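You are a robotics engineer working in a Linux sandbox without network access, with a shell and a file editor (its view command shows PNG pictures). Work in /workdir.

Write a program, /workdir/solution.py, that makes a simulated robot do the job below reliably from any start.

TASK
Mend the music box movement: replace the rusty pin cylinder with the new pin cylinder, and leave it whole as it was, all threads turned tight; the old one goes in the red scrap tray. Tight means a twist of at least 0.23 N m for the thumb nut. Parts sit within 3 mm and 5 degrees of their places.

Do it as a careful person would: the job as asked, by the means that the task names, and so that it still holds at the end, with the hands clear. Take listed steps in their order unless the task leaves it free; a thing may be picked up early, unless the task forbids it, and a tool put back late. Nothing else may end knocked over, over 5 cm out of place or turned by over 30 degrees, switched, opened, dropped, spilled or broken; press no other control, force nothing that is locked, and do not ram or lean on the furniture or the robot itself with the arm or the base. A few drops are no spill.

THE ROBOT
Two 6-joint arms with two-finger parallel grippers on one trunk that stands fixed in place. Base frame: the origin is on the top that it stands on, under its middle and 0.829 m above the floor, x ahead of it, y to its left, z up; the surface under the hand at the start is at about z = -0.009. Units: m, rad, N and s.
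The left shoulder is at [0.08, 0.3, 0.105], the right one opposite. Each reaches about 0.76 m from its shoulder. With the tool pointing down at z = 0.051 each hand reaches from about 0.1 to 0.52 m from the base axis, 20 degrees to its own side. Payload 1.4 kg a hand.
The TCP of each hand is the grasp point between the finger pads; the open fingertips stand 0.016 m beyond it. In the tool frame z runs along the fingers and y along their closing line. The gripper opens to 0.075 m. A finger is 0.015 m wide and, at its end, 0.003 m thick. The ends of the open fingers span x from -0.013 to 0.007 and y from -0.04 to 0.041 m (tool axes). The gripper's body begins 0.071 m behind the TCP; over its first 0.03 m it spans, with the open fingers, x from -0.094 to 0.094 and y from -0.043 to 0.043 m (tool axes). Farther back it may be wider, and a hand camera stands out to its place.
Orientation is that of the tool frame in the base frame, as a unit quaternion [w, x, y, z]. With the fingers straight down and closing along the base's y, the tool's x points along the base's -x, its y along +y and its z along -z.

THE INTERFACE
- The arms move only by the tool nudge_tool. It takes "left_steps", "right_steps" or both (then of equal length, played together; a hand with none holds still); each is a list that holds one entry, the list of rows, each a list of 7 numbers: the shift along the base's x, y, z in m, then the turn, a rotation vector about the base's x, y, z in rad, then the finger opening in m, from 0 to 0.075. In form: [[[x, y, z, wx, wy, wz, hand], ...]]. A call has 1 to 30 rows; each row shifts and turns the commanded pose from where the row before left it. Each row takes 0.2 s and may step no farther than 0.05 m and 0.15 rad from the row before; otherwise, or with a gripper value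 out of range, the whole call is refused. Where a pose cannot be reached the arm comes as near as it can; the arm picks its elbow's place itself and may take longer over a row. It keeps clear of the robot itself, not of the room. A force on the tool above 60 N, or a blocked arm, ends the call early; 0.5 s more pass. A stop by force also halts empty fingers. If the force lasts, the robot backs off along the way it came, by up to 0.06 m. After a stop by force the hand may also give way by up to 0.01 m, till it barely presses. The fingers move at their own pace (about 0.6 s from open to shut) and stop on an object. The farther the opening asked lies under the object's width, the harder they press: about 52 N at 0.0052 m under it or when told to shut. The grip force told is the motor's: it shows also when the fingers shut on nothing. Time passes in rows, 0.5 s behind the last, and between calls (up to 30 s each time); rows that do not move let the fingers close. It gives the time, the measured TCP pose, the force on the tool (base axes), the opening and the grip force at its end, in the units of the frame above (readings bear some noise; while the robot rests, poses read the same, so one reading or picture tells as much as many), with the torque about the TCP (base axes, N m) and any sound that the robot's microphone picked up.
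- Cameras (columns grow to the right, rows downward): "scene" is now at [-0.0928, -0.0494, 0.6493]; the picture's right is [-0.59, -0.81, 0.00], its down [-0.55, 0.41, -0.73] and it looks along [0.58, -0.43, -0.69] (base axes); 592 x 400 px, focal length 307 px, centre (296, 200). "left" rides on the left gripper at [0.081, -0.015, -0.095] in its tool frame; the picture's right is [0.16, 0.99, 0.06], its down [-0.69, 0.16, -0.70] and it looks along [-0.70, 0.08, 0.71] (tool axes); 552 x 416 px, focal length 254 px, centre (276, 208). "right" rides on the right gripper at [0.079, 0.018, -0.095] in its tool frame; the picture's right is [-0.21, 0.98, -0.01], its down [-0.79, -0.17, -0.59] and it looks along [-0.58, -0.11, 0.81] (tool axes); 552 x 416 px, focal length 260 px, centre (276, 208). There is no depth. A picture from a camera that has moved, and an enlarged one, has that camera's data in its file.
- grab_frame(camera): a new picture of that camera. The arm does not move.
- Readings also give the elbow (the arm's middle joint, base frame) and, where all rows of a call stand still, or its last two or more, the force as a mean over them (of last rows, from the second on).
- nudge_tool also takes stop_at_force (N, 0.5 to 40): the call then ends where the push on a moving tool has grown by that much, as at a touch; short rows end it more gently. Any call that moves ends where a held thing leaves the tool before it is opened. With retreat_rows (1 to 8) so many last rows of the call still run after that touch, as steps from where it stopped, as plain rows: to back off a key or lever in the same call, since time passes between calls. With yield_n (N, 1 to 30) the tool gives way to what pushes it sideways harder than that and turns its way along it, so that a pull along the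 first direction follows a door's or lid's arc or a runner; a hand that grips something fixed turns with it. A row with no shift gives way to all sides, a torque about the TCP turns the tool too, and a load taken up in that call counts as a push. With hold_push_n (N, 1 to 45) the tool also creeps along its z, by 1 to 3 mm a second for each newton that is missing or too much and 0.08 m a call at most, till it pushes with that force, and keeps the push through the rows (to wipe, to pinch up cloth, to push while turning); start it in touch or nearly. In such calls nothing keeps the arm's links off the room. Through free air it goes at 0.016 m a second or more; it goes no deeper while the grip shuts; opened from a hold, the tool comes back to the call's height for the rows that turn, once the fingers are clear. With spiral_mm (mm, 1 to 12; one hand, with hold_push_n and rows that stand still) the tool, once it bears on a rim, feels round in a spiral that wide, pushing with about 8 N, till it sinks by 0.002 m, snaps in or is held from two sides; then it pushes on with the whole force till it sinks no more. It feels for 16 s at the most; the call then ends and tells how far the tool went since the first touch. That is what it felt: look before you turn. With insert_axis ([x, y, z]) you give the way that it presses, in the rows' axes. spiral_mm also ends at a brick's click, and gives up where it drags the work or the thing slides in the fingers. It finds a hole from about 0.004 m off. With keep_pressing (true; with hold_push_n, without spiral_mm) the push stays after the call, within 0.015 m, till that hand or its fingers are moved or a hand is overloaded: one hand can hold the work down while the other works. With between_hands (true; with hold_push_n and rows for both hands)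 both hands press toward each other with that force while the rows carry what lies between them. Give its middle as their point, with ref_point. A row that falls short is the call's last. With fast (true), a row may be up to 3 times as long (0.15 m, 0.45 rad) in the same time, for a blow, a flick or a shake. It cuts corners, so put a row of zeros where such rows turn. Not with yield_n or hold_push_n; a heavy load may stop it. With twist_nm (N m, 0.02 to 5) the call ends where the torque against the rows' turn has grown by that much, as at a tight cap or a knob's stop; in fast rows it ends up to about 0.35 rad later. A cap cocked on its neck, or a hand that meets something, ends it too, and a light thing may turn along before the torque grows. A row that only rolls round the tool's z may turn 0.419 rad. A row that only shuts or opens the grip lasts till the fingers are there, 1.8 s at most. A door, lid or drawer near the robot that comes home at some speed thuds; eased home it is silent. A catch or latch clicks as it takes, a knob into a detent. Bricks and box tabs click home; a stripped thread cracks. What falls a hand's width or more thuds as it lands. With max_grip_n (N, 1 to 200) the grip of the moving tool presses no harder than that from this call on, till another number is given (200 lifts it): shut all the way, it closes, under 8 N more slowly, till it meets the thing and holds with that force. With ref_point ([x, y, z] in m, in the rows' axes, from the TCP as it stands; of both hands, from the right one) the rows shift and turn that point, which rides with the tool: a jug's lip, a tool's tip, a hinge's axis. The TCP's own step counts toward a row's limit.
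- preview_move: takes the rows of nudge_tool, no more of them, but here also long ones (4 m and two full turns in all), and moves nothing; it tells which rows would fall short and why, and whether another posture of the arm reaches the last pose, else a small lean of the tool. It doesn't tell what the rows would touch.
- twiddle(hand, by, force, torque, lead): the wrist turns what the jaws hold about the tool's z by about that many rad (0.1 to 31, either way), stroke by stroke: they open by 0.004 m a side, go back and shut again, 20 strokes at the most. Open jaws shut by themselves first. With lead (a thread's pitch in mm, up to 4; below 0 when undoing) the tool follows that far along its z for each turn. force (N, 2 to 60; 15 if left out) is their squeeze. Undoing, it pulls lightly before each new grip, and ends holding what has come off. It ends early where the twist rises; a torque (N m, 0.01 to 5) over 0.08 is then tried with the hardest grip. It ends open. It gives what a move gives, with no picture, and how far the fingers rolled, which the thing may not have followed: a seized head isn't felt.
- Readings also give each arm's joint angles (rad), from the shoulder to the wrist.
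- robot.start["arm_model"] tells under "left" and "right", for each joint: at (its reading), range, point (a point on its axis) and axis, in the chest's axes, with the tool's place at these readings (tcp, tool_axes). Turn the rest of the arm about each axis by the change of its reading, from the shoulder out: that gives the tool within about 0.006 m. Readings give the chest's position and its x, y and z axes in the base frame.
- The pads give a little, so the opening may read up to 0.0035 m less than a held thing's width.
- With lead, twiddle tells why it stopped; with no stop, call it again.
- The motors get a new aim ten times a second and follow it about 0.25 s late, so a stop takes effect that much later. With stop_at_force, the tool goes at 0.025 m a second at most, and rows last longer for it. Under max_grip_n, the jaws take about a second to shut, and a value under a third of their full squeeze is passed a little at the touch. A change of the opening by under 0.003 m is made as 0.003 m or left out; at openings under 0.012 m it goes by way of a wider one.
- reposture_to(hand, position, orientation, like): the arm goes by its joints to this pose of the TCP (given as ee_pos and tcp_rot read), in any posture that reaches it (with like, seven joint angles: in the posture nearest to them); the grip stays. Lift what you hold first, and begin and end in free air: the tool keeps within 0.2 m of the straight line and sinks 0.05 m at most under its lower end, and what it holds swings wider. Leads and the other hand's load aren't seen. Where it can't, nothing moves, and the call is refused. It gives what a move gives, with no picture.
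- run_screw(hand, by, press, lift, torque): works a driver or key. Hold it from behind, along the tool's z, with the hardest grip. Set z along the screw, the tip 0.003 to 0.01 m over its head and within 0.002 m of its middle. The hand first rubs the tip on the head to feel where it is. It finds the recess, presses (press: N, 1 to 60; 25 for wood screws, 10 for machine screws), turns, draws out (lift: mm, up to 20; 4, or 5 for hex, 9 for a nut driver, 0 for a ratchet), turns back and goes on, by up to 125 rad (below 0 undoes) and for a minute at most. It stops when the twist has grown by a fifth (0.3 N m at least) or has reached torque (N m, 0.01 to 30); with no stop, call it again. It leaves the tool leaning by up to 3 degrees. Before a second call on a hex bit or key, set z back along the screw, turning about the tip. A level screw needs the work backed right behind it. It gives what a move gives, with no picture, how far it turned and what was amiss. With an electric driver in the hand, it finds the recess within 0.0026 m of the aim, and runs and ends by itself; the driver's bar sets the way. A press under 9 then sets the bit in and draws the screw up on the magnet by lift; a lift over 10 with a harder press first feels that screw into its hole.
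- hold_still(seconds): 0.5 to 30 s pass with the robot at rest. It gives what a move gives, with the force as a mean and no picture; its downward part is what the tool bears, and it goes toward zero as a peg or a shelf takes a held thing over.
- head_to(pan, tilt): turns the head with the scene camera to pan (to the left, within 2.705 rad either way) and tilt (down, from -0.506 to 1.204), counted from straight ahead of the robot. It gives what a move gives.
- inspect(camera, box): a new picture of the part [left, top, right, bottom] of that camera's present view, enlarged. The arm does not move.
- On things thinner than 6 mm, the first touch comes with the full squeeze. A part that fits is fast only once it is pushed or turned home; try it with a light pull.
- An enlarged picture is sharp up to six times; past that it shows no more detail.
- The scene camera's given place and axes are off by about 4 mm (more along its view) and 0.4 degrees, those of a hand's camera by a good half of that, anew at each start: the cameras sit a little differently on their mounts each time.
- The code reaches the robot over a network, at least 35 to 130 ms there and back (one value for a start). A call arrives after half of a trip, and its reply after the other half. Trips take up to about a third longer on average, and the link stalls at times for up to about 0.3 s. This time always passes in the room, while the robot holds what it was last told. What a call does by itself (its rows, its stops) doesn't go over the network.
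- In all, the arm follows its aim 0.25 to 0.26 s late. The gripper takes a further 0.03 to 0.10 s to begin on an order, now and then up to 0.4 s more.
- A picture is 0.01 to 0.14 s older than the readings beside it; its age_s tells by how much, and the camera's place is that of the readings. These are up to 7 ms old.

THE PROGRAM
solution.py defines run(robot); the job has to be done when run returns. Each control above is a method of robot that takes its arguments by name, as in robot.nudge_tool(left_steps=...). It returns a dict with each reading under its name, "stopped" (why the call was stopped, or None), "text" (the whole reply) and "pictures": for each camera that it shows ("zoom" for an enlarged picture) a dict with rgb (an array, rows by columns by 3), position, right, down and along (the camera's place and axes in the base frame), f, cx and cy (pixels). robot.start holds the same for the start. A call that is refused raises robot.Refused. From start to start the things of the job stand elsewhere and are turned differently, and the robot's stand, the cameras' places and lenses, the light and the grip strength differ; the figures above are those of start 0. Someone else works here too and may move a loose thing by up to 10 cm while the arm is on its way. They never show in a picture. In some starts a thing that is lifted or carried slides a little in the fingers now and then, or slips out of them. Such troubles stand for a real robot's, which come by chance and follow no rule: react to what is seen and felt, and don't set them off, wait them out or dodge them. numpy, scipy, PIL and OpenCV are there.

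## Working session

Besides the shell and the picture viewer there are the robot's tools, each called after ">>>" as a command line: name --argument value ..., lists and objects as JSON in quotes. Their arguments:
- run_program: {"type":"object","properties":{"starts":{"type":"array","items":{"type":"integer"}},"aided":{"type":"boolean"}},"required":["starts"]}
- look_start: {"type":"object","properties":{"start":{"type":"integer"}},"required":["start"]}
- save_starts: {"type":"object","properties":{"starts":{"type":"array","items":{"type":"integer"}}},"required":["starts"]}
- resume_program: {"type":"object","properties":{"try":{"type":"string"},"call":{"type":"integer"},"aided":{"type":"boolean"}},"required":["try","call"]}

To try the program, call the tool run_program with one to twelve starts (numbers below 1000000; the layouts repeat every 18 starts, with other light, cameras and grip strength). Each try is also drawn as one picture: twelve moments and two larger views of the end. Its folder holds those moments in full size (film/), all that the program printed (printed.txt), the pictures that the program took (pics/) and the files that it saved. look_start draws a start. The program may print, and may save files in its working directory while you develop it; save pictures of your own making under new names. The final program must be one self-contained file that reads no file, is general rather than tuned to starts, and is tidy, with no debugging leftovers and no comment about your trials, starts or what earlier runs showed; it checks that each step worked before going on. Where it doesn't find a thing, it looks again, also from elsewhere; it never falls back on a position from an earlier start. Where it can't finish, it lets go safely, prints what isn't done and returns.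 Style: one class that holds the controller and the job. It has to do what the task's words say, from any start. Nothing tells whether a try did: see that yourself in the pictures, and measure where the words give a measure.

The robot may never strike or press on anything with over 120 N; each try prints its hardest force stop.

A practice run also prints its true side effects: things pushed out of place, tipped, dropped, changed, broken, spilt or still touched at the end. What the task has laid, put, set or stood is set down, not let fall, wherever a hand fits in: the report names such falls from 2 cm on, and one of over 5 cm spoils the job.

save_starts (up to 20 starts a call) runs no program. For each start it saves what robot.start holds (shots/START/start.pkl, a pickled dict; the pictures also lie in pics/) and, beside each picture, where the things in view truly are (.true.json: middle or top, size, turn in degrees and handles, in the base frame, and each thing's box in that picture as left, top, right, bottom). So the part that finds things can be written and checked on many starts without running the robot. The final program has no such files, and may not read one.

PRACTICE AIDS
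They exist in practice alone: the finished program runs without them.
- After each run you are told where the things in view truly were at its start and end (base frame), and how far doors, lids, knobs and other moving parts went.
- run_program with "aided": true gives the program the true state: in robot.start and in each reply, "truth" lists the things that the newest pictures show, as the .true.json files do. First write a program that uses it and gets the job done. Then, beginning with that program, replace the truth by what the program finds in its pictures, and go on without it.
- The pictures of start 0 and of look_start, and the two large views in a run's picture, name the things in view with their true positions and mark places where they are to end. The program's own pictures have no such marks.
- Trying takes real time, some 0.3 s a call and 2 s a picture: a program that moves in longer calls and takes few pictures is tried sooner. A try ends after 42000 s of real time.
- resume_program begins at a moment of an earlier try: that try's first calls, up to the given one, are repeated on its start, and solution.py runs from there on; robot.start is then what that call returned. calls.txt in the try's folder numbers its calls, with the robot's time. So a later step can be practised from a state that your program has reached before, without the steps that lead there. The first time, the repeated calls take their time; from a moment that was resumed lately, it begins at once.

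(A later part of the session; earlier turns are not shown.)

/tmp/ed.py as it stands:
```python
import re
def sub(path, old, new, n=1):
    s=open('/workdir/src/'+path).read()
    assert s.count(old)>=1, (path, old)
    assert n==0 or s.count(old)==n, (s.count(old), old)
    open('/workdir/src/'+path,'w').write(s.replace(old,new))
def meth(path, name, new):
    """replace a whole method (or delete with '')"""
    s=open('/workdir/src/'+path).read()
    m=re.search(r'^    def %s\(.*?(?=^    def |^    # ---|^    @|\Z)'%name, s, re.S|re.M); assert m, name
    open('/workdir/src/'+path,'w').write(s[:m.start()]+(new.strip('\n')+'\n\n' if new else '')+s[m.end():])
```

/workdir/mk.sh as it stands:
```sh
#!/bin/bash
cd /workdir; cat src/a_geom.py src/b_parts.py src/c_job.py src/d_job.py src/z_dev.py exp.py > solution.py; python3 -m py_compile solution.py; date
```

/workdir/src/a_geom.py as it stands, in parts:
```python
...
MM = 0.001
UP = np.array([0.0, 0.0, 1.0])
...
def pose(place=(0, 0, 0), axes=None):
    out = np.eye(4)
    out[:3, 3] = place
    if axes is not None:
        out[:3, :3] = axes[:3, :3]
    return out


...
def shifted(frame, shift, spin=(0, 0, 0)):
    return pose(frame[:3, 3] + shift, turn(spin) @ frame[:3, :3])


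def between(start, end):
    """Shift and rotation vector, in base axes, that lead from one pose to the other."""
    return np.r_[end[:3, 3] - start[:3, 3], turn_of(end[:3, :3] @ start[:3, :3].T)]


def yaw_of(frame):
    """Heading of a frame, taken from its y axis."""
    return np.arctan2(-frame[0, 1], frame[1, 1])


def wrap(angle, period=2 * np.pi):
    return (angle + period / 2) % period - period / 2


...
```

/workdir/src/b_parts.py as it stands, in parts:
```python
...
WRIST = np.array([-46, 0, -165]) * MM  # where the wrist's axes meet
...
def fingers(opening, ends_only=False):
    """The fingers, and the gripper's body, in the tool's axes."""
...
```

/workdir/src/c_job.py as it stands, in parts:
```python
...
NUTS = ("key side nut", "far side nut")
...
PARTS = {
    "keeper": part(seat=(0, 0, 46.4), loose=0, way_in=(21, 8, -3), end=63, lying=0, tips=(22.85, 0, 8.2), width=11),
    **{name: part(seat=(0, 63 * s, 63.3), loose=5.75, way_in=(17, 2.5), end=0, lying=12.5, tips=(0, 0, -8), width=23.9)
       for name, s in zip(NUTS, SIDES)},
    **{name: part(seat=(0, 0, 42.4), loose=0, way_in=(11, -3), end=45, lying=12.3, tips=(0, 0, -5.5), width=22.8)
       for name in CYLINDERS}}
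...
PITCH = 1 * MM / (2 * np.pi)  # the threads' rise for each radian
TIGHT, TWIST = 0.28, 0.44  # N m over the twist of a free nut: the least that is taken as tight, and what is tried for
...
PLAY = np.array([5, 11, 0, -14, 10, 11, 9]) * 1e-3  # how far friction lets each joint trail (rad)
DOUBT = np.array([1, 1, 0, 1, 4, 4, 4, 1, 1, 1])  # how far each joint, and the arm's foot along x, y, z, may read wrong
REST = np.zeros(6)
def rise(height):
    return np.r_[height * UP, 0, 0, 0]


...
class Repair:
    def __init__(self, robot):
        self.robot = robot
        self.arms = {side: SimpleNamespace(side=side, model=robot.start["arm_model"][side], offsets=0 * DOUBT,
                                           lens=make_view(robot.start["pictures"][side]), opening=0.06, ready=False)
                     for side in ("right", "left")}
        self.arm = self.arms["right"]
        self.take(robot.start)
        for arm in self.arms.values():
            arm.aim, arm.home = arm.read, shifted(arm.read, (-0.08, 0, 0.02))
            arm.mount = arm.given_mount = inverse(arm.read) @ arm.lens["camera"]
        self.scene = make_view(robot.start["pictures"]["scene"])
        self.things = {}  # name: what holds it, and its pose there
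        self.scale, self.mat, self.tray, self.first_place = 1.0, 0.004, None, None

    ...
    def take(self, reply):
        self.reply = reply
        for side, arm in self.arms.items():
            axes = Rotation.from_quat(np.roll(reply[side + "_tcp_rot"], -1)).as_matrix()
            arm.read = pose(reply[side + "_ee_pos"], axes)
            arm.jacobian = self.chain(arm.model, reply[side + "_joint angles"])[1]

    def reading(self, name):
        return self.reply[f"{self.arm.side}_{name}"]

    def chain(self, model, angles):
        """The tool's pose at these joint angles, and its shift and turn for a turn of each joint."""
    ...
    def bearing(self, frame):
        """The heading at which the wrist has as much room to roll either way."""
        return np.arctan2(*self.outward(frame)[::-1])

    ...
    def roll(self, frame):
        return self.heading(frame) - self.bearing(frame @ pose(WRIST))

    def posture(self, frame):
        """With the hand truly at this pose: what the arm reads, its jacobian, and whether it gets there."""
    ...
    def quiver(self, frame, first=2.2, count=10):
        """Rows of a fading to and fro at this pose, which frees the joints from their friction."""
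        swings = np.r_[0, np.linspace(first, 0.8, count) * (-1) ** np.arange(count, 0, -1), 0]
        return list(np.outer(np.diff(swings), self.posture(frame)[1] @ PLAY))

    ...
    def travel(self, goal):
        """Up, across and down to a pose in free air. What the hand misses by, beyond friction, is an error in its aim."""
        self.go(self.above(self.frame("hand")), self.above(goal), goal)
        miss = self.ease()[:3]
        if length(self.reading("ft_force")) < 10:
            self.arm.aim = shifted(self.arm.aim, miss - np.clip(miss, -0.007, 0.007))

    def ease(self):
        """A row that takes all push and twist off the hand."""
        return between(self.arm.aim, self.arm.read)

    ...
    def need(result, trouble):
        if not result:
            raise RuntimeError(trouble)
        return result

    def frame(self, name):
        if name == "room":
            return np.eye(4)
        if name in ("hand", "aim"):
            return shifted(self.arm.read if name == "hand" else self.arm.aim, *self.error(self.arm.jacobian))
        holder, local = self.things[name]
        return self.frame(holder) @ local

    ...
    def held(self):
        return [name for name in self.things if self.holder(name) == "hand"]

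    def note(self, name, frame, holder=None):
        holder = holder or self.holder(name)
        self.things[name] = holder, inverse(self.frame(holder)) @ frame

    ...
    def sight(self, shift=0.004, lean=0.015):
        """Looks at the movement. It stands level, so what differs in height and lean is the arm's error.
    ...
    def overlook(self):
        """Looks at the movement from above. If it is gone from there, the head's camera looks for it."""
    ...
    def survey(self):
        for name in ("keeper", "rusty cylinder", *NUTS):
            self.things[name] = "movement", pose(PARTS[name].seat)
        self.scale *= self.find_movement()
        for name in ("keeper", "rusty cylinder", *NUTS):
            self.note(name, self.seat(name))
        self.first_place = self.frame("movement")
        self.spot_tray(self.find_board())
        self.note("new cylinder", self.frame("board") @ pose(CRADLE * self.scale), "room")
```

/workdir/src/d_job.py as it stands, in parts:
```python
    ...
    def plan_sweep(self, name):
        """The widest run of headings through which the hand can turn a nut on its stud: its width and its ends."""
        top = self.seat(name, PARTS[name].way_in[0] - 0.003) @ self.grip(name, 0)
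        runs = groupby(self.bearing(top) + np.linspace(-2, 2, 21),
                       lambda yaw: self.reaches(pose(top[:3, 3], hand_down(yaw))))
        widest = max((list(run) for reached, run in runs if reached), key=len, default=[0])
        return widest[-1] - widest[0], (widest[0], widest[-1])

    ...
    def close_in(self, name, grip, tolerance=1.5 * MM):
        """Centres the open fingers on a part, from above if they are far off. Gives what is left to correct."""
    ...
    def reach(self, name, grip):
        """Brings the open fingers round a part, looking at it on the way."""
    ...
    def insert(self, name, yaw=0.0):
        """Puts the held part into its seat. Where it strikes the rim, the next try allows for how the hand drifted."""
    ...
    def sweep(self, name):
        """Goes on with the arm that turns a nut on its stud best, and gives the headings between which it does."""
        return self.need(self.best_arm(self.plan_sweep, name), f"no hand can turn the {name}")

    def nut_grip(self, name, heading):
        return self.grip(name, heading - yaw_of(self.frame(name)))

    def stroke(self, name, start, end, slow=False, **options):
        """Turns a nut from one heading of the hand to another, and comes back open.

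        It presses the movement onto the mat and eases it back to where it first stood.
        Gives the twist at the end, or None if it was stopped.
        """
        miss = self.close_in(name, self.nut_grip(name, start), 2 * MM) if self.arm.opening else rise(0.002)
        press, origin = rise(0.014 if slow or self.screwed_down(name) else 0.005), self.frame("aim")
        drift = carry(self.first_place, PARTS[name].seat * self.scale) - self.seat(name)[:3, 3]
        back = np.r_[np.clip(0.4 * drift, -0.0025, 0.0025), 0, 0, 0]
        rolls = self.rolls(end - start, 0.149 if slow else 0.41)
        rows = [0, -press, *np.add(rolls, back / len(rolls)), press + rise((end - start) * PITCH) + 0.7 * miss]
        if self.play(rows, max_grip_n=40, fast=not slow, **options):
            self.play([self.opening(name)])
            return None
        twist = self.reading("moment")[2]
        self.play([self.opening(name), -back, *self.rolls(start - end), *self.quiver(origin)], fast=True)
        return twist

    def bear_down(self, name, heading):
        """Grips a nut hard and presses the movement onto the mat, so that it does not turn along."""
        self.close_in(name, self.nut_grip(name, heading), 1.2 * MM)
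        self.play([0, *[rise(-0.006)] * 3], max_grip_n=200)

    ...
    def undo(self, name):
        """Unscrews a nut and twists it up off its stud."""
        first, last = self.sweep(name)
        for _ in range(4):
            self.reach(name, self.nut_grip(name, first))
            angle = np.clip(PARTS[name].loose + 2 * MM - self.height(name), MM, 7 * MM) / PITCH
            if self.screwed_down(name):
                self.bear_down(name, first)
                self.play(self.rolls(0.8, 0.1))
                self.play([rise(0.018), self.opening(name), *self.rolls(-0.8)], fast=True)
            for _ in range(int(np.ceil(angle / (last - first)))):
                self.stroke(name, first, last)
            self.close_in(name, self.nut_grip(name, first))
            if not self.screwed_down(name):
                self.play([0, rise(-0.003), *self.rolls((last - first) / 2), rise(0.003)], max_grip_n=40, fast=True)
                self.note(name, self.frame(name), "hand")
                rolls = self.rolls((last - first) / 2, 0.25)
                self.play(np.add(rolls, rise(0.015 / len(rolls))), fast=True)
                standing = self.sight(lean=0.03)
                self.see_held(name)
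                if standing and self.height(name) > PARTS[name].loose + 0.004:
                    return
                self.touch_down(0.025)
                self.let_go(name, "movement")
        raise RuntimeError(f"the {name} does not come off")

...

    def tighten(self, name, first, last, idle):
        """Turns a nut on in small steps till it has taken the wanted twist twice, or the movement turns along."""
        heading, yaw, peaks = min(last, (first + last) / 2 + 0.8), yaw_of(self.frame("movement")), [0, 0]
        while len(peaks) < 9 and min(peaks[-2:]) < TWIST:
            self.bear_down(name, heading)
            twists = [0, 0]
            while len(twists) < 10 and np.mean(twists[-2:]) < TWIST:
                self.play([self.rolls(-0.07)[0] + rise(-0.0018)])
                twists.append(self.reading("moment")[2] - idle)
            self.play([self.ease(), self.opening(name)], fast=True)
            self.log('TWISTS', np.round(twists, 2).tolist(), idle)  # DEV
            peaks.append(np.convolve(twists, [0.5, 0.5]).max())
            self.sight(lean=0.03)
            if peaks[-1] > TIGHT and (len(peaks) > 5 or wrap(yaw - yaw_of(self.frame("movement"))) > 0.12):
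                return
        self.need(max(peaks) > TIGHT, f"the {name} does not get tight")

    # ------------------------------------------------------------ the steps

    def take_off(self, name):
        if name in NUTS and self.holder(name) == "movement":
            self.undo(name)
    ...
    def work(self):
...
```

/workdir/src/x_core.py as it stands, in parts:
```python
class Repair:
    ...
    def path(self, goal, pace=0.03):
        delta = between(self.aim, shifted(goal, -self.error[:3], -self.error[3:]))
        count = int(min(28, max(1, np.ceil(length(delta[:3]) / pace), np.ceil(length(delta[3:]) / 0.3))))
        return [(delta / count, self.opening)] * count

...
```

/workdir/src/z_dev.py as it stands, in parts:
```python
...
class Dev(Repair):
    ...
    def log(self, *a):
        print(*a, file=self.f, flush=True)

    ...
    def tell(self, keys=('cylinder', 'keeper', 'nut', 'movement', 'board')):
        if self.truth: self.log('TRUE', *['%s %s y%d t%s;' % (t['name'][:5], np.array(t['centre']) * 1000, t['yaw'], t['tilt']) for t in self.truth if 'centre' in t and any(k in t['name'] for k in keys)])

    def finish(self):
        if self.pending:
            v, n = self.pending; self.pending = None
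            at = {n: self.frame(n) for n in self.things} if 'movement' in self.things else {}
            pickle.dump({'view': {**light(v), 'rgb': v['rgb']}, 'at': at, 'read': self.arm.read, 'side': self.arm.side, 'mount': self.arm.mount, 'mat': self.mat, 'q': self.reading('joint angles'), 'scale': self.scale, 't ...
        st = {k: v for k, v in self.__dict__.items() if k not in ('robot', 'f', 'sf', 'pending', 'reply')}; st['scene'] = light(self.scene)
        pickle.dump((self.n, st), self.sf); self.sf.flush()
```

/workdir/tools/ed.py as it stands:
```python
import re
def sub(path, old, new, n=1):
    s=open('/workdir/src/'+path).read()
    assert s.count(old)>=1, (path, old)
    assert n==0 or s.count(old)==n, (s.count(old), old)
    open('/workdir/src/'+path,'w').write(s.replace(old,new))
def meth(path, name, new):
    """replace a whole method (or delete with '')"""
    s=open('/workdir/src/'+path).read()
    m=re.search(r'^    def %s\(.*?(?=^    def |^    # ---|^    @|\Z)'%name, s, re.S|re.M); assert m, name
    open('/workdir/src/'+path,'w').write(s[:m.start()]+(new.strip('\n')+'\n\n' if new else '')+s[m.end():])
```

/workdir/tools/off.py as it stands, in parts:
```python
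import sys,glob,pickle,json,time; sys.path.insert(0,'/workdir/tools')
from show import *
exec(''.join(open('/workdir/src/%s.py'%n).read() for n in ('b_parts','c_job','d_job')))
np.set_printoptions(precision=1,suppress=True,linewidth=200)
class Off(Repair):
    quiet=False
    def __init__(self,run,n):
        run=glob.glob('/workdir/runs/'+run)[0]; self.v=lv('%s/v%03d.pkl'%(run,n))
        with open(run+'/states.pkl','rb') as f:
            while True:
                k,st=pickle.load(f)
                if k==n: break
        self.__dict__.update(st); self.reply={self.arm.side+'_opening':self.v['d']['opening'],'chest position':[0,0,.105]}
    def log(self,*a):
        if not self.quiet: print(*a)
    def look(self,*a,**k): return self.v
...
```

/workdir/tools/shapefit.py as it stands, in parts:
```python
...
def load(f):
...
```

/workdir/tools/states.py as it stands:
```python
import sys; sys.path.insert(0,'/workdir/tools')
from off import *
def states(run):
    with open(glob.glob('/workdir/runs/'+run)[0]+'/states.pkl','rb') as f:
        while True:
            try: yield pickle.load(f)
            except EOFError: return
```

```bash
cd /workdir && ./lg 033 | grep -vE "^(left|chest|head|right_(el|joint|tcp|op|grip)|settle|merits)" | cut -c1-200
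```

```text
 #22 hold_still secon=0.5 -> t28 [382.6 -68.5 70.9] [-1.8 1.8 -76.9] F [0 -1 0] Mz 0.04 op 38.0 0 
 #23 r=[3.8 -2.8 2.5] [4 4.6 143.3] n20 op37 -> t32 [386.3 -71.5 72.1] [-2.2 1.9 66.9] F [-2 -2 -2] Mz 0.02 op 38.0 0 
#24 key side [0.3 2 1.1] [0 0 0] S0.75 hand [-3.4 0.6 5.9]
 #25 r=[0.4 2.1 1.8] [0.1 -0.2 -0.1] n12 op37 -> t35 [387.5 -70.5 74.9] [-2.1 1.6 66.6] F [-4 -3 -1] Mz 0.02 op 38.0 0 
 #26 r=[-0.4 0.7 -0.3] [0 -0.1 0] n12 op37 -> t38 [385.8 -70.1 73.8] [-2.1 1.7 66.4] F [-2 -1 -1] Mz 0.0 op 38.0 0 
#27 key side [0.3 -0.3 -0.2] [0 0 0] S0.79 hand [-2.1 -0.8 7.6]
 #28 max_g=200 r=[0 0 0] [0 0 0] n1 op0 -> t39 [385.9 -70.1 74.2] [-2.1 1.6 66.4] F [-2 -1 0] Mz 0.04 op 21.6 58 
 #29 r=[0 0 -8] [0 0 0] n1 op0 -> t40 [386.9 -70.6 73.9] [-2 1.4 66.4] F [0 1 4] Mz -0.06 op 21.6 58 
 #30 r=[0 0 -8] [0 0 0] n1 op0 -> t41 [386.7 -70.7 73.5] [-1.6 1 66.3] F [2 1 8] Mz -0.08 op 21.6 57 
 #31 r=[0 0 -8] [0 0 0] n1 op0 -> t42 [386.5 -70.4 73.2] [-1.3 0.7 66.3] F [5 2 10] Mz -0.07 op 21.6 58 
 #32 r=[0 0 -8] [0 0 0] n1 op0 -> t43 [385.8 -69.4 72.6] [-0.9 0.3 66.5] F [6 4 14] Mz 0.0 op 21.6 57 
 #33 r=[0 0 -8] [0 0 0] n1 op0 -> t43 [385.9 -69.8 72.3] [-0.4 -0.4 66.5] F [4 2 17] Mz -0.02 op 21.6 57 
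 #34 r=[0 0 -8] [0 0 0] n1 op0 -> t44 [385.9 -70.3 71.9] [-0.3 -0.6 66.5] F [4 2 20] Mz -0.06 op 21.6 58 
 #35 r=[0 0 -8] [0 0 0] n1 op0 -> t45 [385.8 -70.3 71.5] [0.2 -1.1 66.5] F [4 3 23] Mz -0.03 op 21.6 58 
 #36 r=[0 0 -8] [0 0 0] n1 op0 -> t46 [385 -69.7 71.1] [0.3 -1.1 66.6] F [2 2 24] Mz -0.02 op 21.6 58 
 #37 r=[0 0 8] [0 0 0] n1 op0 -> t47 [384.8 -69.4 71.4] [0.4 -1.2 66.6] F [2 1 22] Mz 0.02 op 21.6 57 
 #38 r=[0 0 8] [0 0 0] n1 op0 -> t47 [385.5 -69.7 71.7] [0.3 -1.1 66.6] F [-3 -2 15] Mz 0.04 op 21.6 58 
 #39 r=[0 0 8] [0 0 0] n1 op0 -> t48 [385.7 -69.7 72] [0.1 -0.9 66.6] F [-6 -4 11] Mz 0.03 op 21.6 57 
 #40 r=[0 0 8] [0 0 0] n1 op0 -> t49 [386.4 -70.4 72.5] [-0.2 -0.5 66.4] F [-4 -1 9] Mz 0.03 op 21.6 58 
 #41 r=[0 0 8] [0 0 0] n1 op0 -> t50 [386.3 -70 72.8] [-0.6 -0.4 66.4] F [-8 -4 6] Mz 0.02 op 21.6 58 
 #42 r=[0 0 8] [0 0 0] n1 op0 -> t50 [386.5 -70.5 73.1] [-0.8 0 66.3] F [-9 -6 2] Mz 0.01 op 21.6 58 
 #43 r=[0 0 8] [0 0 0] n1 op0 -> t51 [386.4 -69.8 73.7] [-1.3 0.5 66.3] F [-7 -5 0] Mz 0.03 op 21.6 58 
 #44 r=[0 0 8] [0 0 0] n1 op0 -> t52 [386.3 -70 74.4] [-1.7 1.1 66.3] F [-6 -6 1] Mz -0.02 op 21.6 58 
 #45 r=[0.1 -0.2 0.4] [0.4 -0.5 -0.2] n2 op37 -> t53 [386.5 -69.8 74.3] [-1.8 1 66.4] F [-4 -3 -1] Mz 0.02 op 37.7 0 
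#46 movement [-1.2 -0.5 1] [-0.3 0.1 0.3] S0.79 hand [-53.7 32.2 71]
key side [0.1 0.3 -1] [0 0 0] S0.85 hand [-1.6 0.1 8]
TRUE thumb [373 57 60] y-60 t0; thumb [383 -65 59] y20 t0; music [373 -4 33] y-86 t0;
#47 key side [0 0.1 -0.1] [0 0 0] S0.78 hand [-1.7 0.1 8.2]
 #48 max_g=200 r=[0 0 0] [0 0 0] n1 op0 -> t54 [386.4 -69.6 74.3] [-1.6 1 66.3] F [-3 -3 1] Mz 0.03 op 21.6 58 
 #49 r=[-7.6 -5.4 -21.4] [-2.4 3.2 0] n1 op0 -> t55 [386.2 -69.5 73.8] [-1.8 1 66.4] F [5 3 11] Mz 0.01 op 21.6 57 
 #50 r=[-7.6 -5.4 -21.4] [-2.4 3.2 0] n1 op0 -> t56 [386.3 -70.4 73] [-1.7 1.2 66.4] F [4 2 16] Mz -0.05 op 21.6 57 
 #51 r=[-7.6 -5.4 -21.4] [-2.4 3.2 0] n1 op0 -> t57 [385.1 -71.5 70.9] [-2.1 1.5 66.5] F [4 3 26] Mz -0.05 op 21.6 57 
 #52 r=[-7.6 -5.4 -21.4] [-2.4 3.2 0] n1 op0 -> t58 [384.4 -71.8 66.8] [-2.9 2.5 66.7] F [-4 -1 30] Mz 0.04 op 21.6 58 
 #53 r=[-7.6 -5.4 -21.4] [-2.4 3.2 0] n1 op0 -> t58 [384 -71.6 65.9] [-3 2.7 66.6] F [-4 -2 39] Mz 0.0 op 21.6 58 
 #54 r=[-7.6 -5.4 -21.4] [-2.4 3.2 0] n1 op0 -> t59 [383.7 -71.9 65.5] [-4 3.4 66.8] F [-3 1 48] Mz -0.08 op 21.6 57 
#55 movement [-4.5 -3.5 -10.5] [-1 1.2 0] S0.70 hand [-55.6 31.3 69.7]
key side [0.4 0.4 -0.2] [0 0 0] S0.82 hand [-1.9 -0.2 8.4]
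 #56 r=[0 0 0] [0 0 -2.9] n1 op0 -> t60 [383.6 -72 65.5] [-4.3 3.8 65.6] F [-1 2 48] Mz 0.05 op 21.6 58 
 #57 r=[0 0 0] [0 0 -2.9] n1 op0 -> t61 [383.5 -72.2 65.5] [-4.3 3.8 63.3] F [-4 3 47] Mz 0.09 op 21.6 58 
 #58 r=[0 0 0] [0 0 -2.9] n1 op0 -> t62 [383.4 -72.3 65.3] [-4.1 4 60.8] F [-4 3 48] Mz 0.1 op 21.6 58 
 #59 r=[0 0 0] [0 0 -2.9] n1 op0 -> t62 [383.3 -72.5 65.2] [-3.4 4.7 57.6] F [2 6 48] Mz 0.09 op 21.8 58 
 #60 r=[0 0 0] [0 0 -2.9] n1 op0 -> t63 [383.1 -72.8 64.8] [-2.3 5.4 54.5] F [0 3 47] Mz 0.09 op 21.8 57 
 #61 r=[0 0 0] [0 0 -2.9] n1 op0 -> t64 [383.1 -73.2 64.2] [-1.3 6.1 51.4] F [-1 4 47] Mz 0.08 op 22.1 58 
 #62 r=[0 0 0] [0 0 -2.9] n1 op0 -> t65 [382.9 -73.6 63.7] [0.2 7.1 47.7] F [2 5 49] Mz 0.12 op 22.4 58 
 #63 r=[0 0 0] [0 0 -2.9] n1 op0 -> t65 [382.5 -73.6 63.2] [1.9 8.1 44.7] F [5 5 47] Mz 0.11 op 22.6 58 
#64 movement [-0.2 -1.5 -0.1] [-0.1 0.2 -0.1] S0.77 hand [-39.3 41.7 73.9]
key side [0 -0.3 -0.3] [0 0 0] S0.80 hand [-1.7 0.3 6.8]
TRUE thumb [373 56 60] y-60 t0; thumb [382 -66 59] y-2 t0; music [372 -5 33] y-86 t0;
 #65 r=[41.7 29.4 117.3] [8.8 -16.9 0.2] n2 op37 -> t67 [382.1 -68.3 73.5] [3 7.6 44.2] F [-5 -4 0] Mz -0.02 op 37.4 0 
#66 movement [5.2 1.4 10] [0.7 -1.2 -0.2] S0.66 hand [-39.7 34.4 74.9]
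key side [-0.3 -0.1 0.4] [0 0 0] S0.77 hand [-1.6 -6 7.1]
TRUE thumb [373 56 60] y-60 t0; thumb [382 -67 59] y1 t0; music [372 -6 33] y-86 t0;
#67 key side [-0.2 -0.1 0.3] [0 0 0] S0.79 hand [-1.3 -5.9 6.7]
 #68 r=[4.1 0.9 11.2] [-2.6 -6.1 22.1] n13 op37 -> t70 [386.7 -70.9 72.4] [-2.6 2.1 66.8] F [-1 -1 -1] Mz -0.02 op 37.4 0 
 #69 r=[0 -0.9 1.1] [0 -0.1 0] n12 op37 -> t73 [387 -72.1 75.5] [-2.7 1.8 66.8] F [1 2 1] Mz 0.02 op 37.4 0 
#70 key side [-0.7 1.1 0.5] [0 0 0] S0.80 hand [-1.7 0.9 8.9]
 #71 max_g=200 r=[0 0 0] [0 0 0] n1 op0 -> t74 [386.6 -72.1 75.5] [-2.6 2.1 66.8] F [0 -1 -1] Mz 0.0 op 22.4 57 
 #72 hold_=25 r=[0 0 0] [0 0 0] n5 op0 -> t76 [386.3 -72.1 73.9] [-1.1 0.4 67] F [5 5 14] Mz -0.03 op 22.4 58 
time: 76.5
right_ee_pos: [0.3863 -0.0721 0.0739]
right_ft_force: [5.0 4.6 13.6]
right_mean force: [6.57 5.07 9.42]
right_moment: [0.06 0.83 -0.03]
right joints allow a turn about the tool's z of: [2.618 -1.571]
 #73 r=[0 0 0] [0 0 0] n2 op0 -> t77 [386.2 -72 74] [-1.1 0.4 67] F [4 4 15] Mz -0.04 op 22.4 57 
 #74 hold_=25 r=[1 0.3 -0.3] [0.7 1 22.9] n11 op0 -> t80 [385.5 -71.1 72.2] [1.5 -0.7 88.7] F [2 3 25] Mz -0.13 op 22.6 57 
time: 80.2
right_ee_pos: [0.3855 -0.0711 0.0722]
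right_ft_force: [2.3 2.9 25.1]
right_moment: [0.16 1.23 -0.13]
right joints allow a turn about the tool's z of: [2.967 -1.047]
 #75 hold_=25 twist=0.35 r=[-2.2 -0.3 0.3] [-1.4 -1.9 -45.8] n23 op0 -> t85 [384.3 -72.4 71.2] [-0.2 -3.2 45.2] F [-2 1 26] Mz 0.06 op 22.6 58 
time: 85.3
right_ee_pos: [0.3843 -0.0724 0.0712]
right_ft_force: [-2.3 1.3 25.6]
right_moment: [-0.1 0.15 0.06]
right joints allow a turn about the tool's z of: [2.269 -1.92]
 #76 r=[0 0 0] [0 0 0] n2 op0 -> t86 [384.2 -72.5 71] [-0.2 -3.1 45.2] F [-2 1 27] Mz 0.08 op 22.6 58 
 #77 r=[0 0 0] [0 0 0] n1 op37 -> t87 [387.5 -74.1 67.9] [0.6 -2.9 44.3] F [0 -1 25] Mz 0.06 op 37.2 0 
#78 movement [0.5 0.3 -1.4] [-0.1 0 -0.1] S0.75 hand [-32.5 54.3 69.2]
key side [0.1 0.1 -1.2] [0 0 0] S0.84 hand [-1.4 4 4.8]
TRUE thumb [373 56 60] y-60 t0; thumb [382 -67 59] y-22 t0; music [372 -6 33] y-86 t0;
```

```bash
cd /workdir && cat > tools/stiff2.py <<'EOF'
import sys,re; sys.path.insert(0,'/workdir/tools')
from states import *
o=Off('032_start52',21)
def ik(f):
    m=o.arm.model; q=np.array([o.bearing(f@pose(WRIST)),*m['at'][1:6],-o.roll(f)])
    for _ in range(30):
        t,J=o.chain(m,q); q=q+np.clip(np.linalg.pinv(J)@between(t,f),-.5,.5)
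    return q
np.set_printoptions(precision=2)
for tag,aim,read,J,w in pickle.load(open('/workdir/runs/033_start52/D.pkl','rb')):
    print(tag,np.delete(ik(aim)-ik(read),2).round(3)*1000,np.delete(-J.T@w,2),w)
EOF
python3 tools/stiff2.py | tr -s ' '
```

```text
z [ 2. 2. 29. -28. -1. -1.] [-0.21 0.94 0.45 -0.42 0. -0.07] [ 0.1 0.9 3.5 -0.27 0.3 -0.06]
z [ 3. 16. 37. -40. 0. -0.] [-0.01 2.8 1.82 -0.21 0.16 -0.03] [ 1.6 1.4 8.1 0.05 0.47 -0.08]
z [ 2. 27. 50. -56. 1. -0.] [0.47 3.66 2.85 0.23 0.06 0.1 ] [ 4.6 2. 10.5 0.11 0.68 -0.07]
z [ -0. 42. 57. -68. 2. -0.] [ 0.23 5.07 4.11 0.56 -0.04 0.19] [ 6.1 3.6 14.2 0.02 0.69 0. ]
z [ 0. 63. 55. -72. 1. 0.] [ 0.37 5.79 3.88 -0.3 -0.07 0.12] [ 3.8 1.6 16.6 0. 0.78 -0.02]
z [ 1. 74. 67. -92. 1. 1.] [ 0.36 7.17 4.86 -0.08 -0.06 0.08] [ 4. 1.9 19.6 0.18 0.64 -0.06]
z [ 1. 94. 67. -99. 2. 1.] [ 0.03 8.14 5.45 -0.26 0.05 0.08] [ 3.7 2.6 22.6 0.12 0.8 -0.03]
z [ -1. 104. 80. -121. 4. 1.] [-0.07 8.75 5.51 -0.6 0.06 0.05] [ 2.3 1.9 24.2 0.16 0.75 -0.02]
z [ -2. 100. 57. -91. 3. 0.] [ 0.11 8.32 5.26 -0.38 -0.04 0.09] [ 2.1 1.1 22.3 0.3 0.47 0.02]
z [ 0. 90. 42. -69. 4. 2.] [-0.04 5.74 2.53 -1.27 0.13 -0.05] [-3.1 -2.2 15.1 0.44 0.15 0.04]
z [ -0. 77. 31. -51. 2. 2.] [-0.06 4.62 1.13 -1.73 -0.01 -0.15] [-6.5 -4.5 11.4 0.48 -0.35 0.03]
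z [ 3. 64. 23. -37. 3. 2.] [-0.6 3.67 1.36 -0.91 -0.01 -0.12] [-4.2 -1.2 9. 0.18 -0.36 0.03]
z [ 0. 53. 9. -19. -1. -1.] [-0.43 2.49 -0.24 -1.75 -0.01 -0.22] [-7.6 -4.1 5.9 0.23 -0.49 0.02]
z [ 2. 42. -5. -2. 0. -1.] [ 0.03 1.09 -1.57 -2.19 0.04 -0.25] [-9.1 -6.5 2.3 0.36 -0.46 0.01]
z [ 0. 26. -9. 6. -1. -3.] [ 0.03 0.27 -1.59 -1.67 0.12 -0.18] [-7.4 -5.4 0.1 0.37 -0.37 0.03]
z [ 1. 13. -19. 16. 0. -2.] [ 0.43 0.29 -1.5 -1.73 -0.06 -0.18] [-6.3 -5.7 0.6 0.23 -0.23 -0.02]
c [-2. 36. 36. -3. -5. -0.] [ 0.19 4.48 3.78 1. -0.15 0.18] [ 5.4 3.2 11.2 0.22 0.12 0.01]
c [ 1. 80. 61. -4. -5. 2.] [ 0.18 6.5 4.48 0.36 -0.18 0.06] [ 3.7 2.2 16.5 0.3 0.09 -0.05]
c [ 0. 130. 73. -4. -9. 2.] [ 0.03 10.04 6.45 -0.01 -0.22 0.05] [ 3.6 2.6 25.7 0.44 0.08 -0.05]
c [ -0. 165. 101. -19. -12. 3.] [-0.69 11.89 5.98 -1.5 -0.24 -0.13] [-3.7 -0.6 29.6 0.65 -0.61 0.04]
c [ -1. 226. 104. -17. -14. -1.] [-0.4 15.56 7.75 -2.15 -0.24 -0.15] [-4. -1.6 39.2 0.97 -0.51 0. ]
c [ -3. 275. 126. -39. -23. -1.] [-0.82 18.94 9.82 -2.3 -0.34 -0.25] [-2.8 0.8 48. 0.92 -0.54 -0.08]
t [-13. 267. 137. -51. -40. 13.] [-0.9 19.02 10.16 -2.01 -0.43 -0.06] [-0.9 2. 48.3 0.81 -0.47 0.05]
t [-21. 266. 138. -52. -55. 12.] [-1.83 18.27 9.23 -2.65 -0.22 -0.17] [-3.8 2.7 47.1 0.44 -0.48 0.09]
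t [-27. 264. 140. -54. -67. 8.] [-1.85 18.13 8.96 -3.03 -0.5 -0.2 ] [-4. 2.6 47.5 -0.02 -0.51 0.1 ]
t [-28. 258. 150. -62. -68. -2.] [-1.46 18.94 10.75 -1.42 -0.62 -0.09] [ 2.1 5.7 48.5 -0.03 -0.7 0.09]
t [-26. 257. 151. -64. -63. -6.] [-1.16 18.4 9.77 -2.13 -0.83 -0.18] [-0.3 3.1 47.3 -0.3 -0.97 0.09]
t [-25. 252. 157. -68. -59. -11.] [-1.49 18.23 9.62 -2.26 -0.58 -0.27] [-0.8 3.8 47.2 -0.5 -0.97 0.08]
t [-19. 249. 160. -73. -45. -19.] [-1.3 18.73 10.26 -1.95 -0.39 -0.25] [ 1.5 4.7 48.6 -0.6 -0.88 0.12]
t [-15. 246. 162. -76. -30. -18.] [-0.41 18.6 10.93 -0.94 -0.36 -0.16] [ 5.2 4.6 47.3 -0.43 -1.04 0.11]
```

```bash
cd /workdir && cp -r src src_bak032 && python3 - <<'EOF'
import sys; sys.path.insert(0,'tools')
from ed import *
meth('c_job.py','play','''
    def command(self, aim, push):
        """The pose to ask for, so that the soft joints press the hand down with that force at its aim."""
        if not push:
            return aim
        jacobian = self.posture(aim)[1]
        return shifted(aim, *np.split(-push * jacobian @ (jacobian[2] / STIFFNESS), 2))

    def play(self, rows, **options):
        """Runs rows, each a step of the hand, a new opening of the fingers or a new push. Tells why they stopped."""
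        arm, steps = self.arm, []
        aim, opening, push = arm.aim, arm.opening, arm.push
        command = self.command(aim, push)
        for row in rows:
            if np.isscalar(row):
                opening = row
            elif isinstance(row, dict):
                push = row["push"]
            else:
                aim = shifted(aim, row[:3], row[3:])
            before, command = command, self.command(aim, push)
            steps.append([*map(float, between(before, command).round(9)), float(opening)])
        self.take(self.robot.nudge_tool(**{arm.side + "_steps": [steps]}, **options))
        astray = self.reply["stopped"] or "out of reach" in self.reply["text"]
        arm.aim, arm.opening, arm.push = (arm.read, opening, 0) if astray else (aim, opening, push)
        for name in self.held():
            if self.reading("opening") < 0.5 * PARTS[name].width:
                self.note(name, self.frame(name), "room")
                raise LookupError(f"the {name} slipped out of the fingers")
        return self.reply["stopped"]
''')
sub('c_job.py','''offsets=0 * DOUBT,
                                           lens''','''offsets=0 * DOUBT, push=0,
                                           lens''')
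sub('c_job.py','DOUBT = np','''STIFFNESS = np.array([80, 80, 80, 80, 40, 10, 10])  # of each joint (N m / rad)
DOUBT = np''')
sub('c_job.py','self.scale, self.mat, self.tray, self.first_place = 1.0, 0.004, None, None','self.scale, self.mat, self.tray = 1.0, 0.004, None')
sub('c_job.py','''        self.first_place = self.frame("movement")\n''','')
meth('d_job.py','stroke','''
    def stroke(self, name, start, end, slow=False, **options):
        """Turns a nut from one heading of the hand to another, pressing the movement onto the mat, and comes back open.

        Gives the twist at the end, or None if it was stopped.
        """
        miss, push = rise(0.002), 2
        if self.arm.opening:
            miss, push = self.close_in(name, self.nut_grip(name, start), 2 * MM), 12
        origin, rolls = self.frame("aim"), self.rolls(end - start, 0.145 if slow else 0.41)
        if self.play([0, {"push": push}, *rolls, {"push": 0}], max_grip_n=40, fast=not slow, **options):
            self.play([rise(0.002), self.opening(name)])
            return None
        twist, onward = self.reading("moment")[2], rise((end - start) * PITCH) + 0.7 * miss
        self.play([self.opening(name), onward, *self.rolls(start - end), *self.quiver(origin)], fast=True)
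        return twist
''')
meth('d_job.py','bear_down','''
    def bear_down(self, name, heading, push):
        """Grips a nut hard and presses the movement onto the mat, so that it does not turn along."""
        self.close_in(name, self.nut_grip(name, heading), 1.2 * MM)
        self.play([0, *({"push": push * third / 3} for third in (1, 2, 3))], max_grip_n=200)

    def let_up(self, name):
        """Takes the twist off a nut, then the push, and opens the fingers."""
        self.play([self.ease() * np.r_[0, 0, 0, UP], {"push": self.arm.push / 2}, {"push": 0}, REST, self.opening(name)],
                  fast=True)
''')
sub('d_job.py','''                self.bear_down(name, first)
                self.play(self.rolls(0.8, 0.1))
                self.play([rise(0.018), self.opening(name), *self.rolls(-0.8)], fast=True)
''','''                self.bear_down(name, first, 25)
                self.play(self.rolls(0.8, 0.1))
                self.let_up(name)
                self.play(self.rolls(-0.8), fast=True)
''')
meth('d_job.py','tighten','''
    def tighten(self, name, first, last, idle):
        """Turns a nut on in small steps till it has taken the wanted twist twice, or the movement turns along."""
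        heading, yaw, peaks = min(last, (first + last) / 2 + 0.8), yaw_of(self.frame("movement")), [0, 0]
        while len(peaks) < 10 and min(peaks[-2:]) < TWIST:
            turned = wrap(yaw - yaw_of(self.frame("movement")))
            if turned > 0.3 or peaks[-1] > TIGHT and (len(peaks) > 6 or turned > 0.12):
                break
            self.bear_down(name, heading, 33 if turned > 0.03 else 26)
            twists = [0, 0]
            while len(twists) < 8 and np.mean(twists[-2:]) < TWIST:
                self.play(self.rolls(-0.07))
                twists.append(self.reading("moment")[2] - idle)
            self.let_up(name)
            self.log('TWISTS', np.round(twists, 2).tolist(), idle)  # DEV
            peaks.append(np.convolve(twists, [0.5, 0.5]).max())
            if not self.sight(lean=0.03):
                self.overlook()
                self.reach(name, self.nut_grip(name, heading))
        self.need(max(peaks) > TIGHT, f"the {name} does not get tight")
''')
sub('d_job.py','np.linspace(-2, 2, 21)','np.linspace(-1.95, 1.95, 27)')
EOF
cat > exp_full.py <<'EOF'
def run(robot):
    j=Dev(robot)
    try:
        j.work(); j.tell()
        if j.done==10:
            name=NUTS[1]; a,b=j.sweep(name); h=max(a,(a+b)/2-.3); j.reach(name,j.nut_grip(name,h)); j.bear_down(name,h,25); M=[]
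            for _ in range(12): j.play(j.rolls(0.025)); M.append(j.reading('moment')[2])
            j.log('LOOSEN',M); j.let_up(name); j.travel(j.arm.home)
    finally: j.finish()
EOF
cp exp_full.py exp.py; ./mk.sh
```

```text
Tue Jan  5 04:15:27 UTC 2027
```

>>> run_program --starts '[52]' --aided true

```text
start 52: the program ran to its end; ended at 1031 s after 548 calls; force stops 0; side effects: none; picture: runs/034_start52/film.png
truly, at the start (base frame, m): new pin cylinder middle [0.42, -0.215, 0.025], turned -79.0 degrees; bearing keeper middle [0.387, -0.003, 0.058], turned -86.0 degrees; thumb nut middle [0.373, 0.057, 0.06], turned -60.0 degrees; thumb nut middle [0.383, -0.065, 0.059], turned 19.0 degrees; rusty pin cylinder middle [0.378, -0.004, 0.045], turned -86.0 degrees; red scrap tray top [0.328, -0.23, 0.007], turned -79.0 degrees; roller heater switch middle [0.415, 0.3, 0.023], turned to -0.0 degrees (shut 0.0, open 50.0); roller heater lid middle [0.469, 0.387, 0.097], turned to -0.0 degrees (shut 0.0, open 95.0); curling wand switch middle [0.366, -0.392, 0.04], turned to -0.0 degrees (shut 0.0, open 50.0); red scrap tray middle [0.328, -0.23, 0.01], turned -79.0 degrees; roller heater middle [0.47, 0.387, 0.03], turned -79.0 degrees; wax heat dial middle [0.417, 0.147, 0.035], turned to 0.0 degrees (shut 0.0, open 140.0); wax warmer middle [0.503, 0.164, 0.033], turned -79.0 degrees; rechargeable cell middle [0.497, -0.4, 0.004], turned -75.0 degrees; hair dryer middle [0.281, 0.366, 0.031], turned -79.0 degrees; curling wand middle [0.39, -0.489, 0.014], turned -79.0 degrees
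truly, at the end (base frame, m): new pin cylinder middle [0.385, -0.004, 0.045], turned -83.0 degrees; bearing keeper middle [0.394, -0.003, 0.058], turned -83.0 degrees; thumb nut middle [0.266, -0.018, 0.009], turned 84.0 degrees; thumb nut middle [0.284, -0.127, 0.009], turned -55.0 degrees; rusty pin cylinder middle [0.33, -0.234, 0.019], turned -79.0 degrees; red scrap tray top [0.328, -0.23, 0.007], turned -79.0 degrees; roller heater switch middle [0.415, 0.3, 0.023], turned to -0.0 degrees (shut 0.0, open 50.0); hair dryer middle [0.281, 0.366, 0.031], turned -79.0 degrees; red scrap tray middle [0.328, -0.23, 0.01], turned -79.0 degrees; curling wand switch middle [0.366, -0.392, 0.04], turned to -0.0 degrees (shut 0.0, open 50.0); roller heater lid middle [0.469, 0.387, 0.097], turned to -0.0 degrees (shut 0.0, open 95.0); wax heat dial middle [0.417, 0.147, 0.035], turned to 0.0 degrees (shut 0.0, open 140.0); hot roller middle [0.288, 0.459, 0.025], turned 101.0 degrees; roller heater middle [0.47, 0.387, 0.03], turned -79.0 degrees; curling wand middle [0.39, -0.489, 0.014], turned -79.0 degrees; repair board middle [0.352, -0.11, 0.012], turned -79.0 degrees
truly, parts that move: roller heater switch turns from 0 (shut) to 50 (open) degrees: -0 at the start, -0 to -0 on the way, -0 at the end; roller heater lid turns from 0 (shut) to 95 (open) degrees: -0 at the start, -0 to -0 on the way, -0 at the end; curling wand switch turns from 0 (shut) to 50 (open) degrees: -0 at the start, -0 to -0 on the way, -0 at the end; wax heat dial turns from 0 (shut) to 140 (open) degrees: 0 at the start, 0 to 0 on the way, 0 at the end; nail lamp button slides from 0 (shut) to 3 (open) mm: -0 at the start, -0 to -0 on the way, -0 at the end; sprung minus contact slides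 from 0 (shut) to 4 (open) mm: -0 at the start, -0 to -0 on the way, -0 at the end
Stopped because the far side nut does not run down its thread. Not done: screw on the far side nut, screw on the key side nut, scrap the rusty cylinder, inspect work the movement.
```

```bash
cd /workdir && ./lg 034_start52 | grep -E "=====|TRUE|TWISTS|LOOSEN|REFUS|reach" | sed 's/new p[^;]*; //; s/rusty.*//' | cut -c1-200; ./lgs 032_start38 62 101 170
```

```text
TRUE beari [387 -3 58] y-86 t0; thumb [373 57 60] y-60 t0; thumb [383 -65 59] y19 t0; 
===== 0 take_off key side nut after call 16
TRUE beari [392 -6 58] y-83 t0; thumb [375 54 60] y-57 t0; thumb [284 -127 9] y-55 t0; 
===== 1 take_off far side nut after call 85
TRUE beari [393 -6 58] y-83 t0; thumb [266 -25 9] y-128 t0; thumb [284 -127 9] y-55 t0; 
===== 2 take_off keeper after call 185
TRUE beari [292 -23 12] y-83 t0; thumb [266 -25 9] y-128 t0; thumb [284 -127 9] y-55 t0; 
===== 3 scrap 
TRUE beari [292 -23 12] y-83 t0; thumb [266 -25 9] y-128 t0; thumb [284 -127 9] y-55 t0; 
===== 4 put_in new cylinder after call 227
TRUE beari [292 -23 12] y-83 t0; thumb [266 -25 9] y-128 t0; thumb [284 -127 9] y-55 t0; 
===== 5 put_in keeper after call 260
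TRUE beari [392 -6 58] y-83 t0; thumb [266 -25 9] y-128 t0; thumb [284 -127 9] y-55 t0; 
===== 6 screw_on far side nut after call 288
TRUE music [380 -5 33] y-83 t0; beari [394 -3 58] y-83 t0; thumb [266 -18 9] y84 t0; thumb [284 -127 9] y-55 t0; 
 #62 g40 r=[-3.6 0.5 -2.3] [-2.9 -2.4 114.5] n8 op0 -> [329.6 -244.9 77.6] [1.8 -1.1 9.7] F [-3 0 1] Mz -0.07 op 22.4 36 
 #63 r=[1 -1.8 15.6] [-2.3 -3 114.5] n8 op0 -> [336.2 -245.2 94.6] [1.7 -1 124.2] F [3 0 -1] Mz -0.07 op 22.4 35 
#64 movement [-0.5 -1.7 0.4] [0.7 -0.4 0.7] S0.79 hand [-46.4 -39.3 91.3]
#65 key side [0.8 -0.2 0.4] [-0.4 -0.4 0] S0.76 hand [-2.5 0.1 8.3]
parking keeper [-84 90] gap 14.1 0
parking key side nut [-44 -40] gap 14.4 0
 #66 r=[-48.9 -48.6 21.5] [3.2 3.2 -134.9] n10 op0 -> [285.6 -295.1 115.2] [1.7 -2.1 -6.9] F [0 1 0] Mz -0.04 op 0.0 39  9 the held thing left the tool; RESET ['heard: th
LookupError: the key side nut slipped out of the fingers
 #67 r=[2.3 0.1 -1.6] [-0.3 -0.4 6.7] n3 op70 -> [286.2 -296 115] [1.7 -2.1 -0.8] F [-1 0 -1] Mz 0.0 op 69.7 0 
#68 key side [-1.6 0.9 -0.5] [0 -0.1 0] S0.83 hand [-24.7 10.5 101.7]
key side [-0.5 -0.6 -0.6] S0.38* hand [-172.8 154.6 109.3]
key side [0 -0.4 0] S0.26 hand [-190.3 1 108.4]
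key side [-0.2 0 0] S0.39* hand [28.2 -17.8 101.3]
#69 key side [-0.2 -0.1 0] [-0.5 0.3 0] S0.87 hand [-24.5 10.4 101.7]
 #70 r=[21.2 10.3 -61.4] [0.8 0.6 -20.7] n6 op38 -> [311.8 -285 56.1] [1.7 -2.9 -20.2] F [0 1 2] Mz 0.02 op 37.8 0 
#71 key side [0.8 -0.4 -1.5] [0 0.2 0] S0.83 hand [0.4 -1 43.5]
 #72 r=[1 -0.4 -31.5] [0 0 0] n13 op38 -> [311.1 -284.3 32.8] [2.5 -3.1 -20.7] F [-1 -1 10] Mz 0.02 op 37.6 0 
#73 key side [-0.3 1 -1.1] S0.78 hand [-0.2 -0.8 20.9]
 #74 r=[0.8 0.9 37] [0.9 -0.8 0.1] n2 op38 -> [310.4 -284.1 54] [2.7 -2 -20.8] F [0 1 -2] Mz -0.01 op 37.8 0 
 #75 r=[-1.2 0.1 -16.1] [-0.9 0.8 -0.1] n12 op38 -> [309.1 -284.8 41.9] [1.8 -2.1 -20.7] F [-2 0 0] Mz 0.0 op 37.8 0 
 #76 r=[0.5 0.5 -22.2] [-0.1 -0.1 0] n12 op38 -> [312.4 -283.7 32.8] [2.3 -3.4 -20.8] F [-3 -1 9] Mz -0.01 op 37.6 0 
#77 key side [-0.1 0.3 -0.1] S0.77 hand [1.2 -1.4 21]
 #78 r=[2.3 0.4 38.2] [0.7 -1.2 0] n2 op38 -> [311.2 -283.4 53] [2.4 -3 -20.8] F [1 -1 -2] Mz -0.02 op 37.8 0 
 #79 r=[-2.5 -0.1 -16.2] [-0.7 1.2 0] n12 op38 -> [309.7 -284.2 40.2] [1.7 -2.3 -20.7] F [-2 -1 -2] Mz 0.0 op 37.8 0 
 #80 r=[0 0.3 -21.2] [0 0 0] n12 op38 -> [312.3 -283.7 32.7] [2.1 -3.4 -20.6] F [-4 -2 9] Mz 0.07 op 37.6 0 
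#81 key side [-0.1 0 0.1] S0.78 hand [0.9 -1.2 21.1]
 #82 r=[2 0.2 38.3] [0.5 -1.2 0.2] n2 op38 -> [310.3 -283 54.3] [2.2 -2.6 -20.7] F [0 0 -3] Mz 0.03 op 37.8 0 
 #83 r=[-2.1 -0.2 -16.2] [-0.5 1.2 -0.2] n12 op38 -> [310.2 -283.8 42.3] [1.5 -2.5 -20.8] F [0 0 1] Mz 0.02 op 37.8 0 
 #84 r=[-0.3 0 -22.4] [0.1 0.1 0] n12 op38 -> [310.7 -283.6 32.6] [2.4 -3 -20.9] F [-1 -1 10] Mz 0.01 op 37.6 0 
#85 key side [0.2 0.3 0.2] S0.77 hand [-0.7 -1.1 21]
 #86 r=[0.8 0.7 38.3] [0.8 -0.9 -0.1] n2 op38 -> [310.7 -283.1 52.7] [2.5 -2.1 -20.9] F [0 -1 -3] Mz 0.03 op 37.8 0 
 #87 r=[-0.7 -0.4 -16.1] [-0.8 0.9 0.1] n12 op38 -> [308.8 -283.7 40.8] [1.7 -2.1 -20.9] F [-2 0 -1] Mz 0.04 op 37.8 0 
 #88 r=[0.7 0.1 -21.4] [0 -0.1 0.1] n12 op38 -> [311.6 -283.4 32.9] [1.9 -3 -20.6] F [0 -1 8] Mz 0.0 op 37.6 0 
#89 key side [-0.1 0 0.1] S0.77 hand [0.1 -1 21.2]
 #90 r=[1.3 0.2 38.4] [0.4 -0.8 0.2] n2 op38 -> [310.1 -284.2 54.4] [2.1 -2.1 -20.8] F [-1 0 -3] Mz -0.01 op 37.8 0 
 #91 r=[-1.4 -0.2 -16.2] [-0.4 0.8 -0.2] n12 op38 -> [309.8 -284.5 42.4] [1.6 -2 -21] F [1 0 1] Mz 0.0 op 37.8 0 
 #92 r=[0 0.6 -22.3] [0 -0.1 0.1] n12 op38 -> [309.5 -283.6 30.1] [1.4 -2.7 -20.5] F [-3 -1 7] Mz 0.07 op 37.8 0 
#93 key side [0.1 0.5 -0.1] S0.77 hand [-1.5 0.5 18.3]
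 #94 r=[-0.4 0.2 35.2] [-0.3 -0.5 0.2] n2 op38 -> [307.9 -283.1 50] [1.3 -1.9 -20.5] F [-1 -1 -2] Mz 0.07 op 37.8 0 
 #95 r=[0.4 0.3 -13.2] [0.3 0.5 -0.2] n12 op38 -> [308.5 -282.3 42.4] [1.7 -2.1 -20.6] F [-3 0 -1] Mz 0.07 op 37.8 0 
 #96 r=[0.8 -0.4 -22.3] [0 -0.1 -0.1] n12 op38 -> [312.6 -282.6 33.2] [2.2 -3.7 -20.9] F [0 -1 7] Mz -0.01 op 37.6 0 
LookupError: the fingers do not get round the key side nut
 #97 r=[0.3 0.1 93.8] [-1.1 -0.7 23.3] n7 op70 -> [310.8 -284.5 114.3] [2 -2.6 1.9] F [-4 -1 -1] Mz -0.01 op 69.7 0 
#98 key side [0.2 -0.6 -0.2] S0.35* hand [-154 137.6 109.8]
key side [-2.1 -0.1 -0.6] [0 -0.1 0] S0.82 hand [0.7 3.5 100.9]
key side [0.7 -0.7 0.5] S0.23 hand [-160.2 -16.8 108.6]
key side [-1.1 0.4 0] [-0.1 0 0] S0.39* hand [55.3 -23 99.8]
#99 key side [-0.1 -0.1 0] [-0.4 0.3 0] S0.86 hand [0.9 3.5 101]
RuntimeError: no hand can take the key side nut
 #100 r=[0.3 -1.7 0.8] [0.3 -0.5 -0.7] n2 op70 -> [311.3 -285 115.2] [1.9 -2.7 1.8] F [-3 -1 -1] Mz 0.0 op 69.7 0 
 #101 r=[10.3 -11.3 27.2] [0.2 1.3 -3.3] n4 op70 -> [320.4 -293.9 142.4] [1.8 -2.2 -1.1] F [-3 1 -3] Mz 0.05 op 69.7 0 
TRUE new p [383 -366 21] y-86 t0; beari [351 -182 55] y-99 t0; thumb [352 -118 56] y-99 t0; thumb [312 -282 5] y-50 t0; rusty [342 -181 42] y-99 t0; repai [326 -250 8] y-
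```

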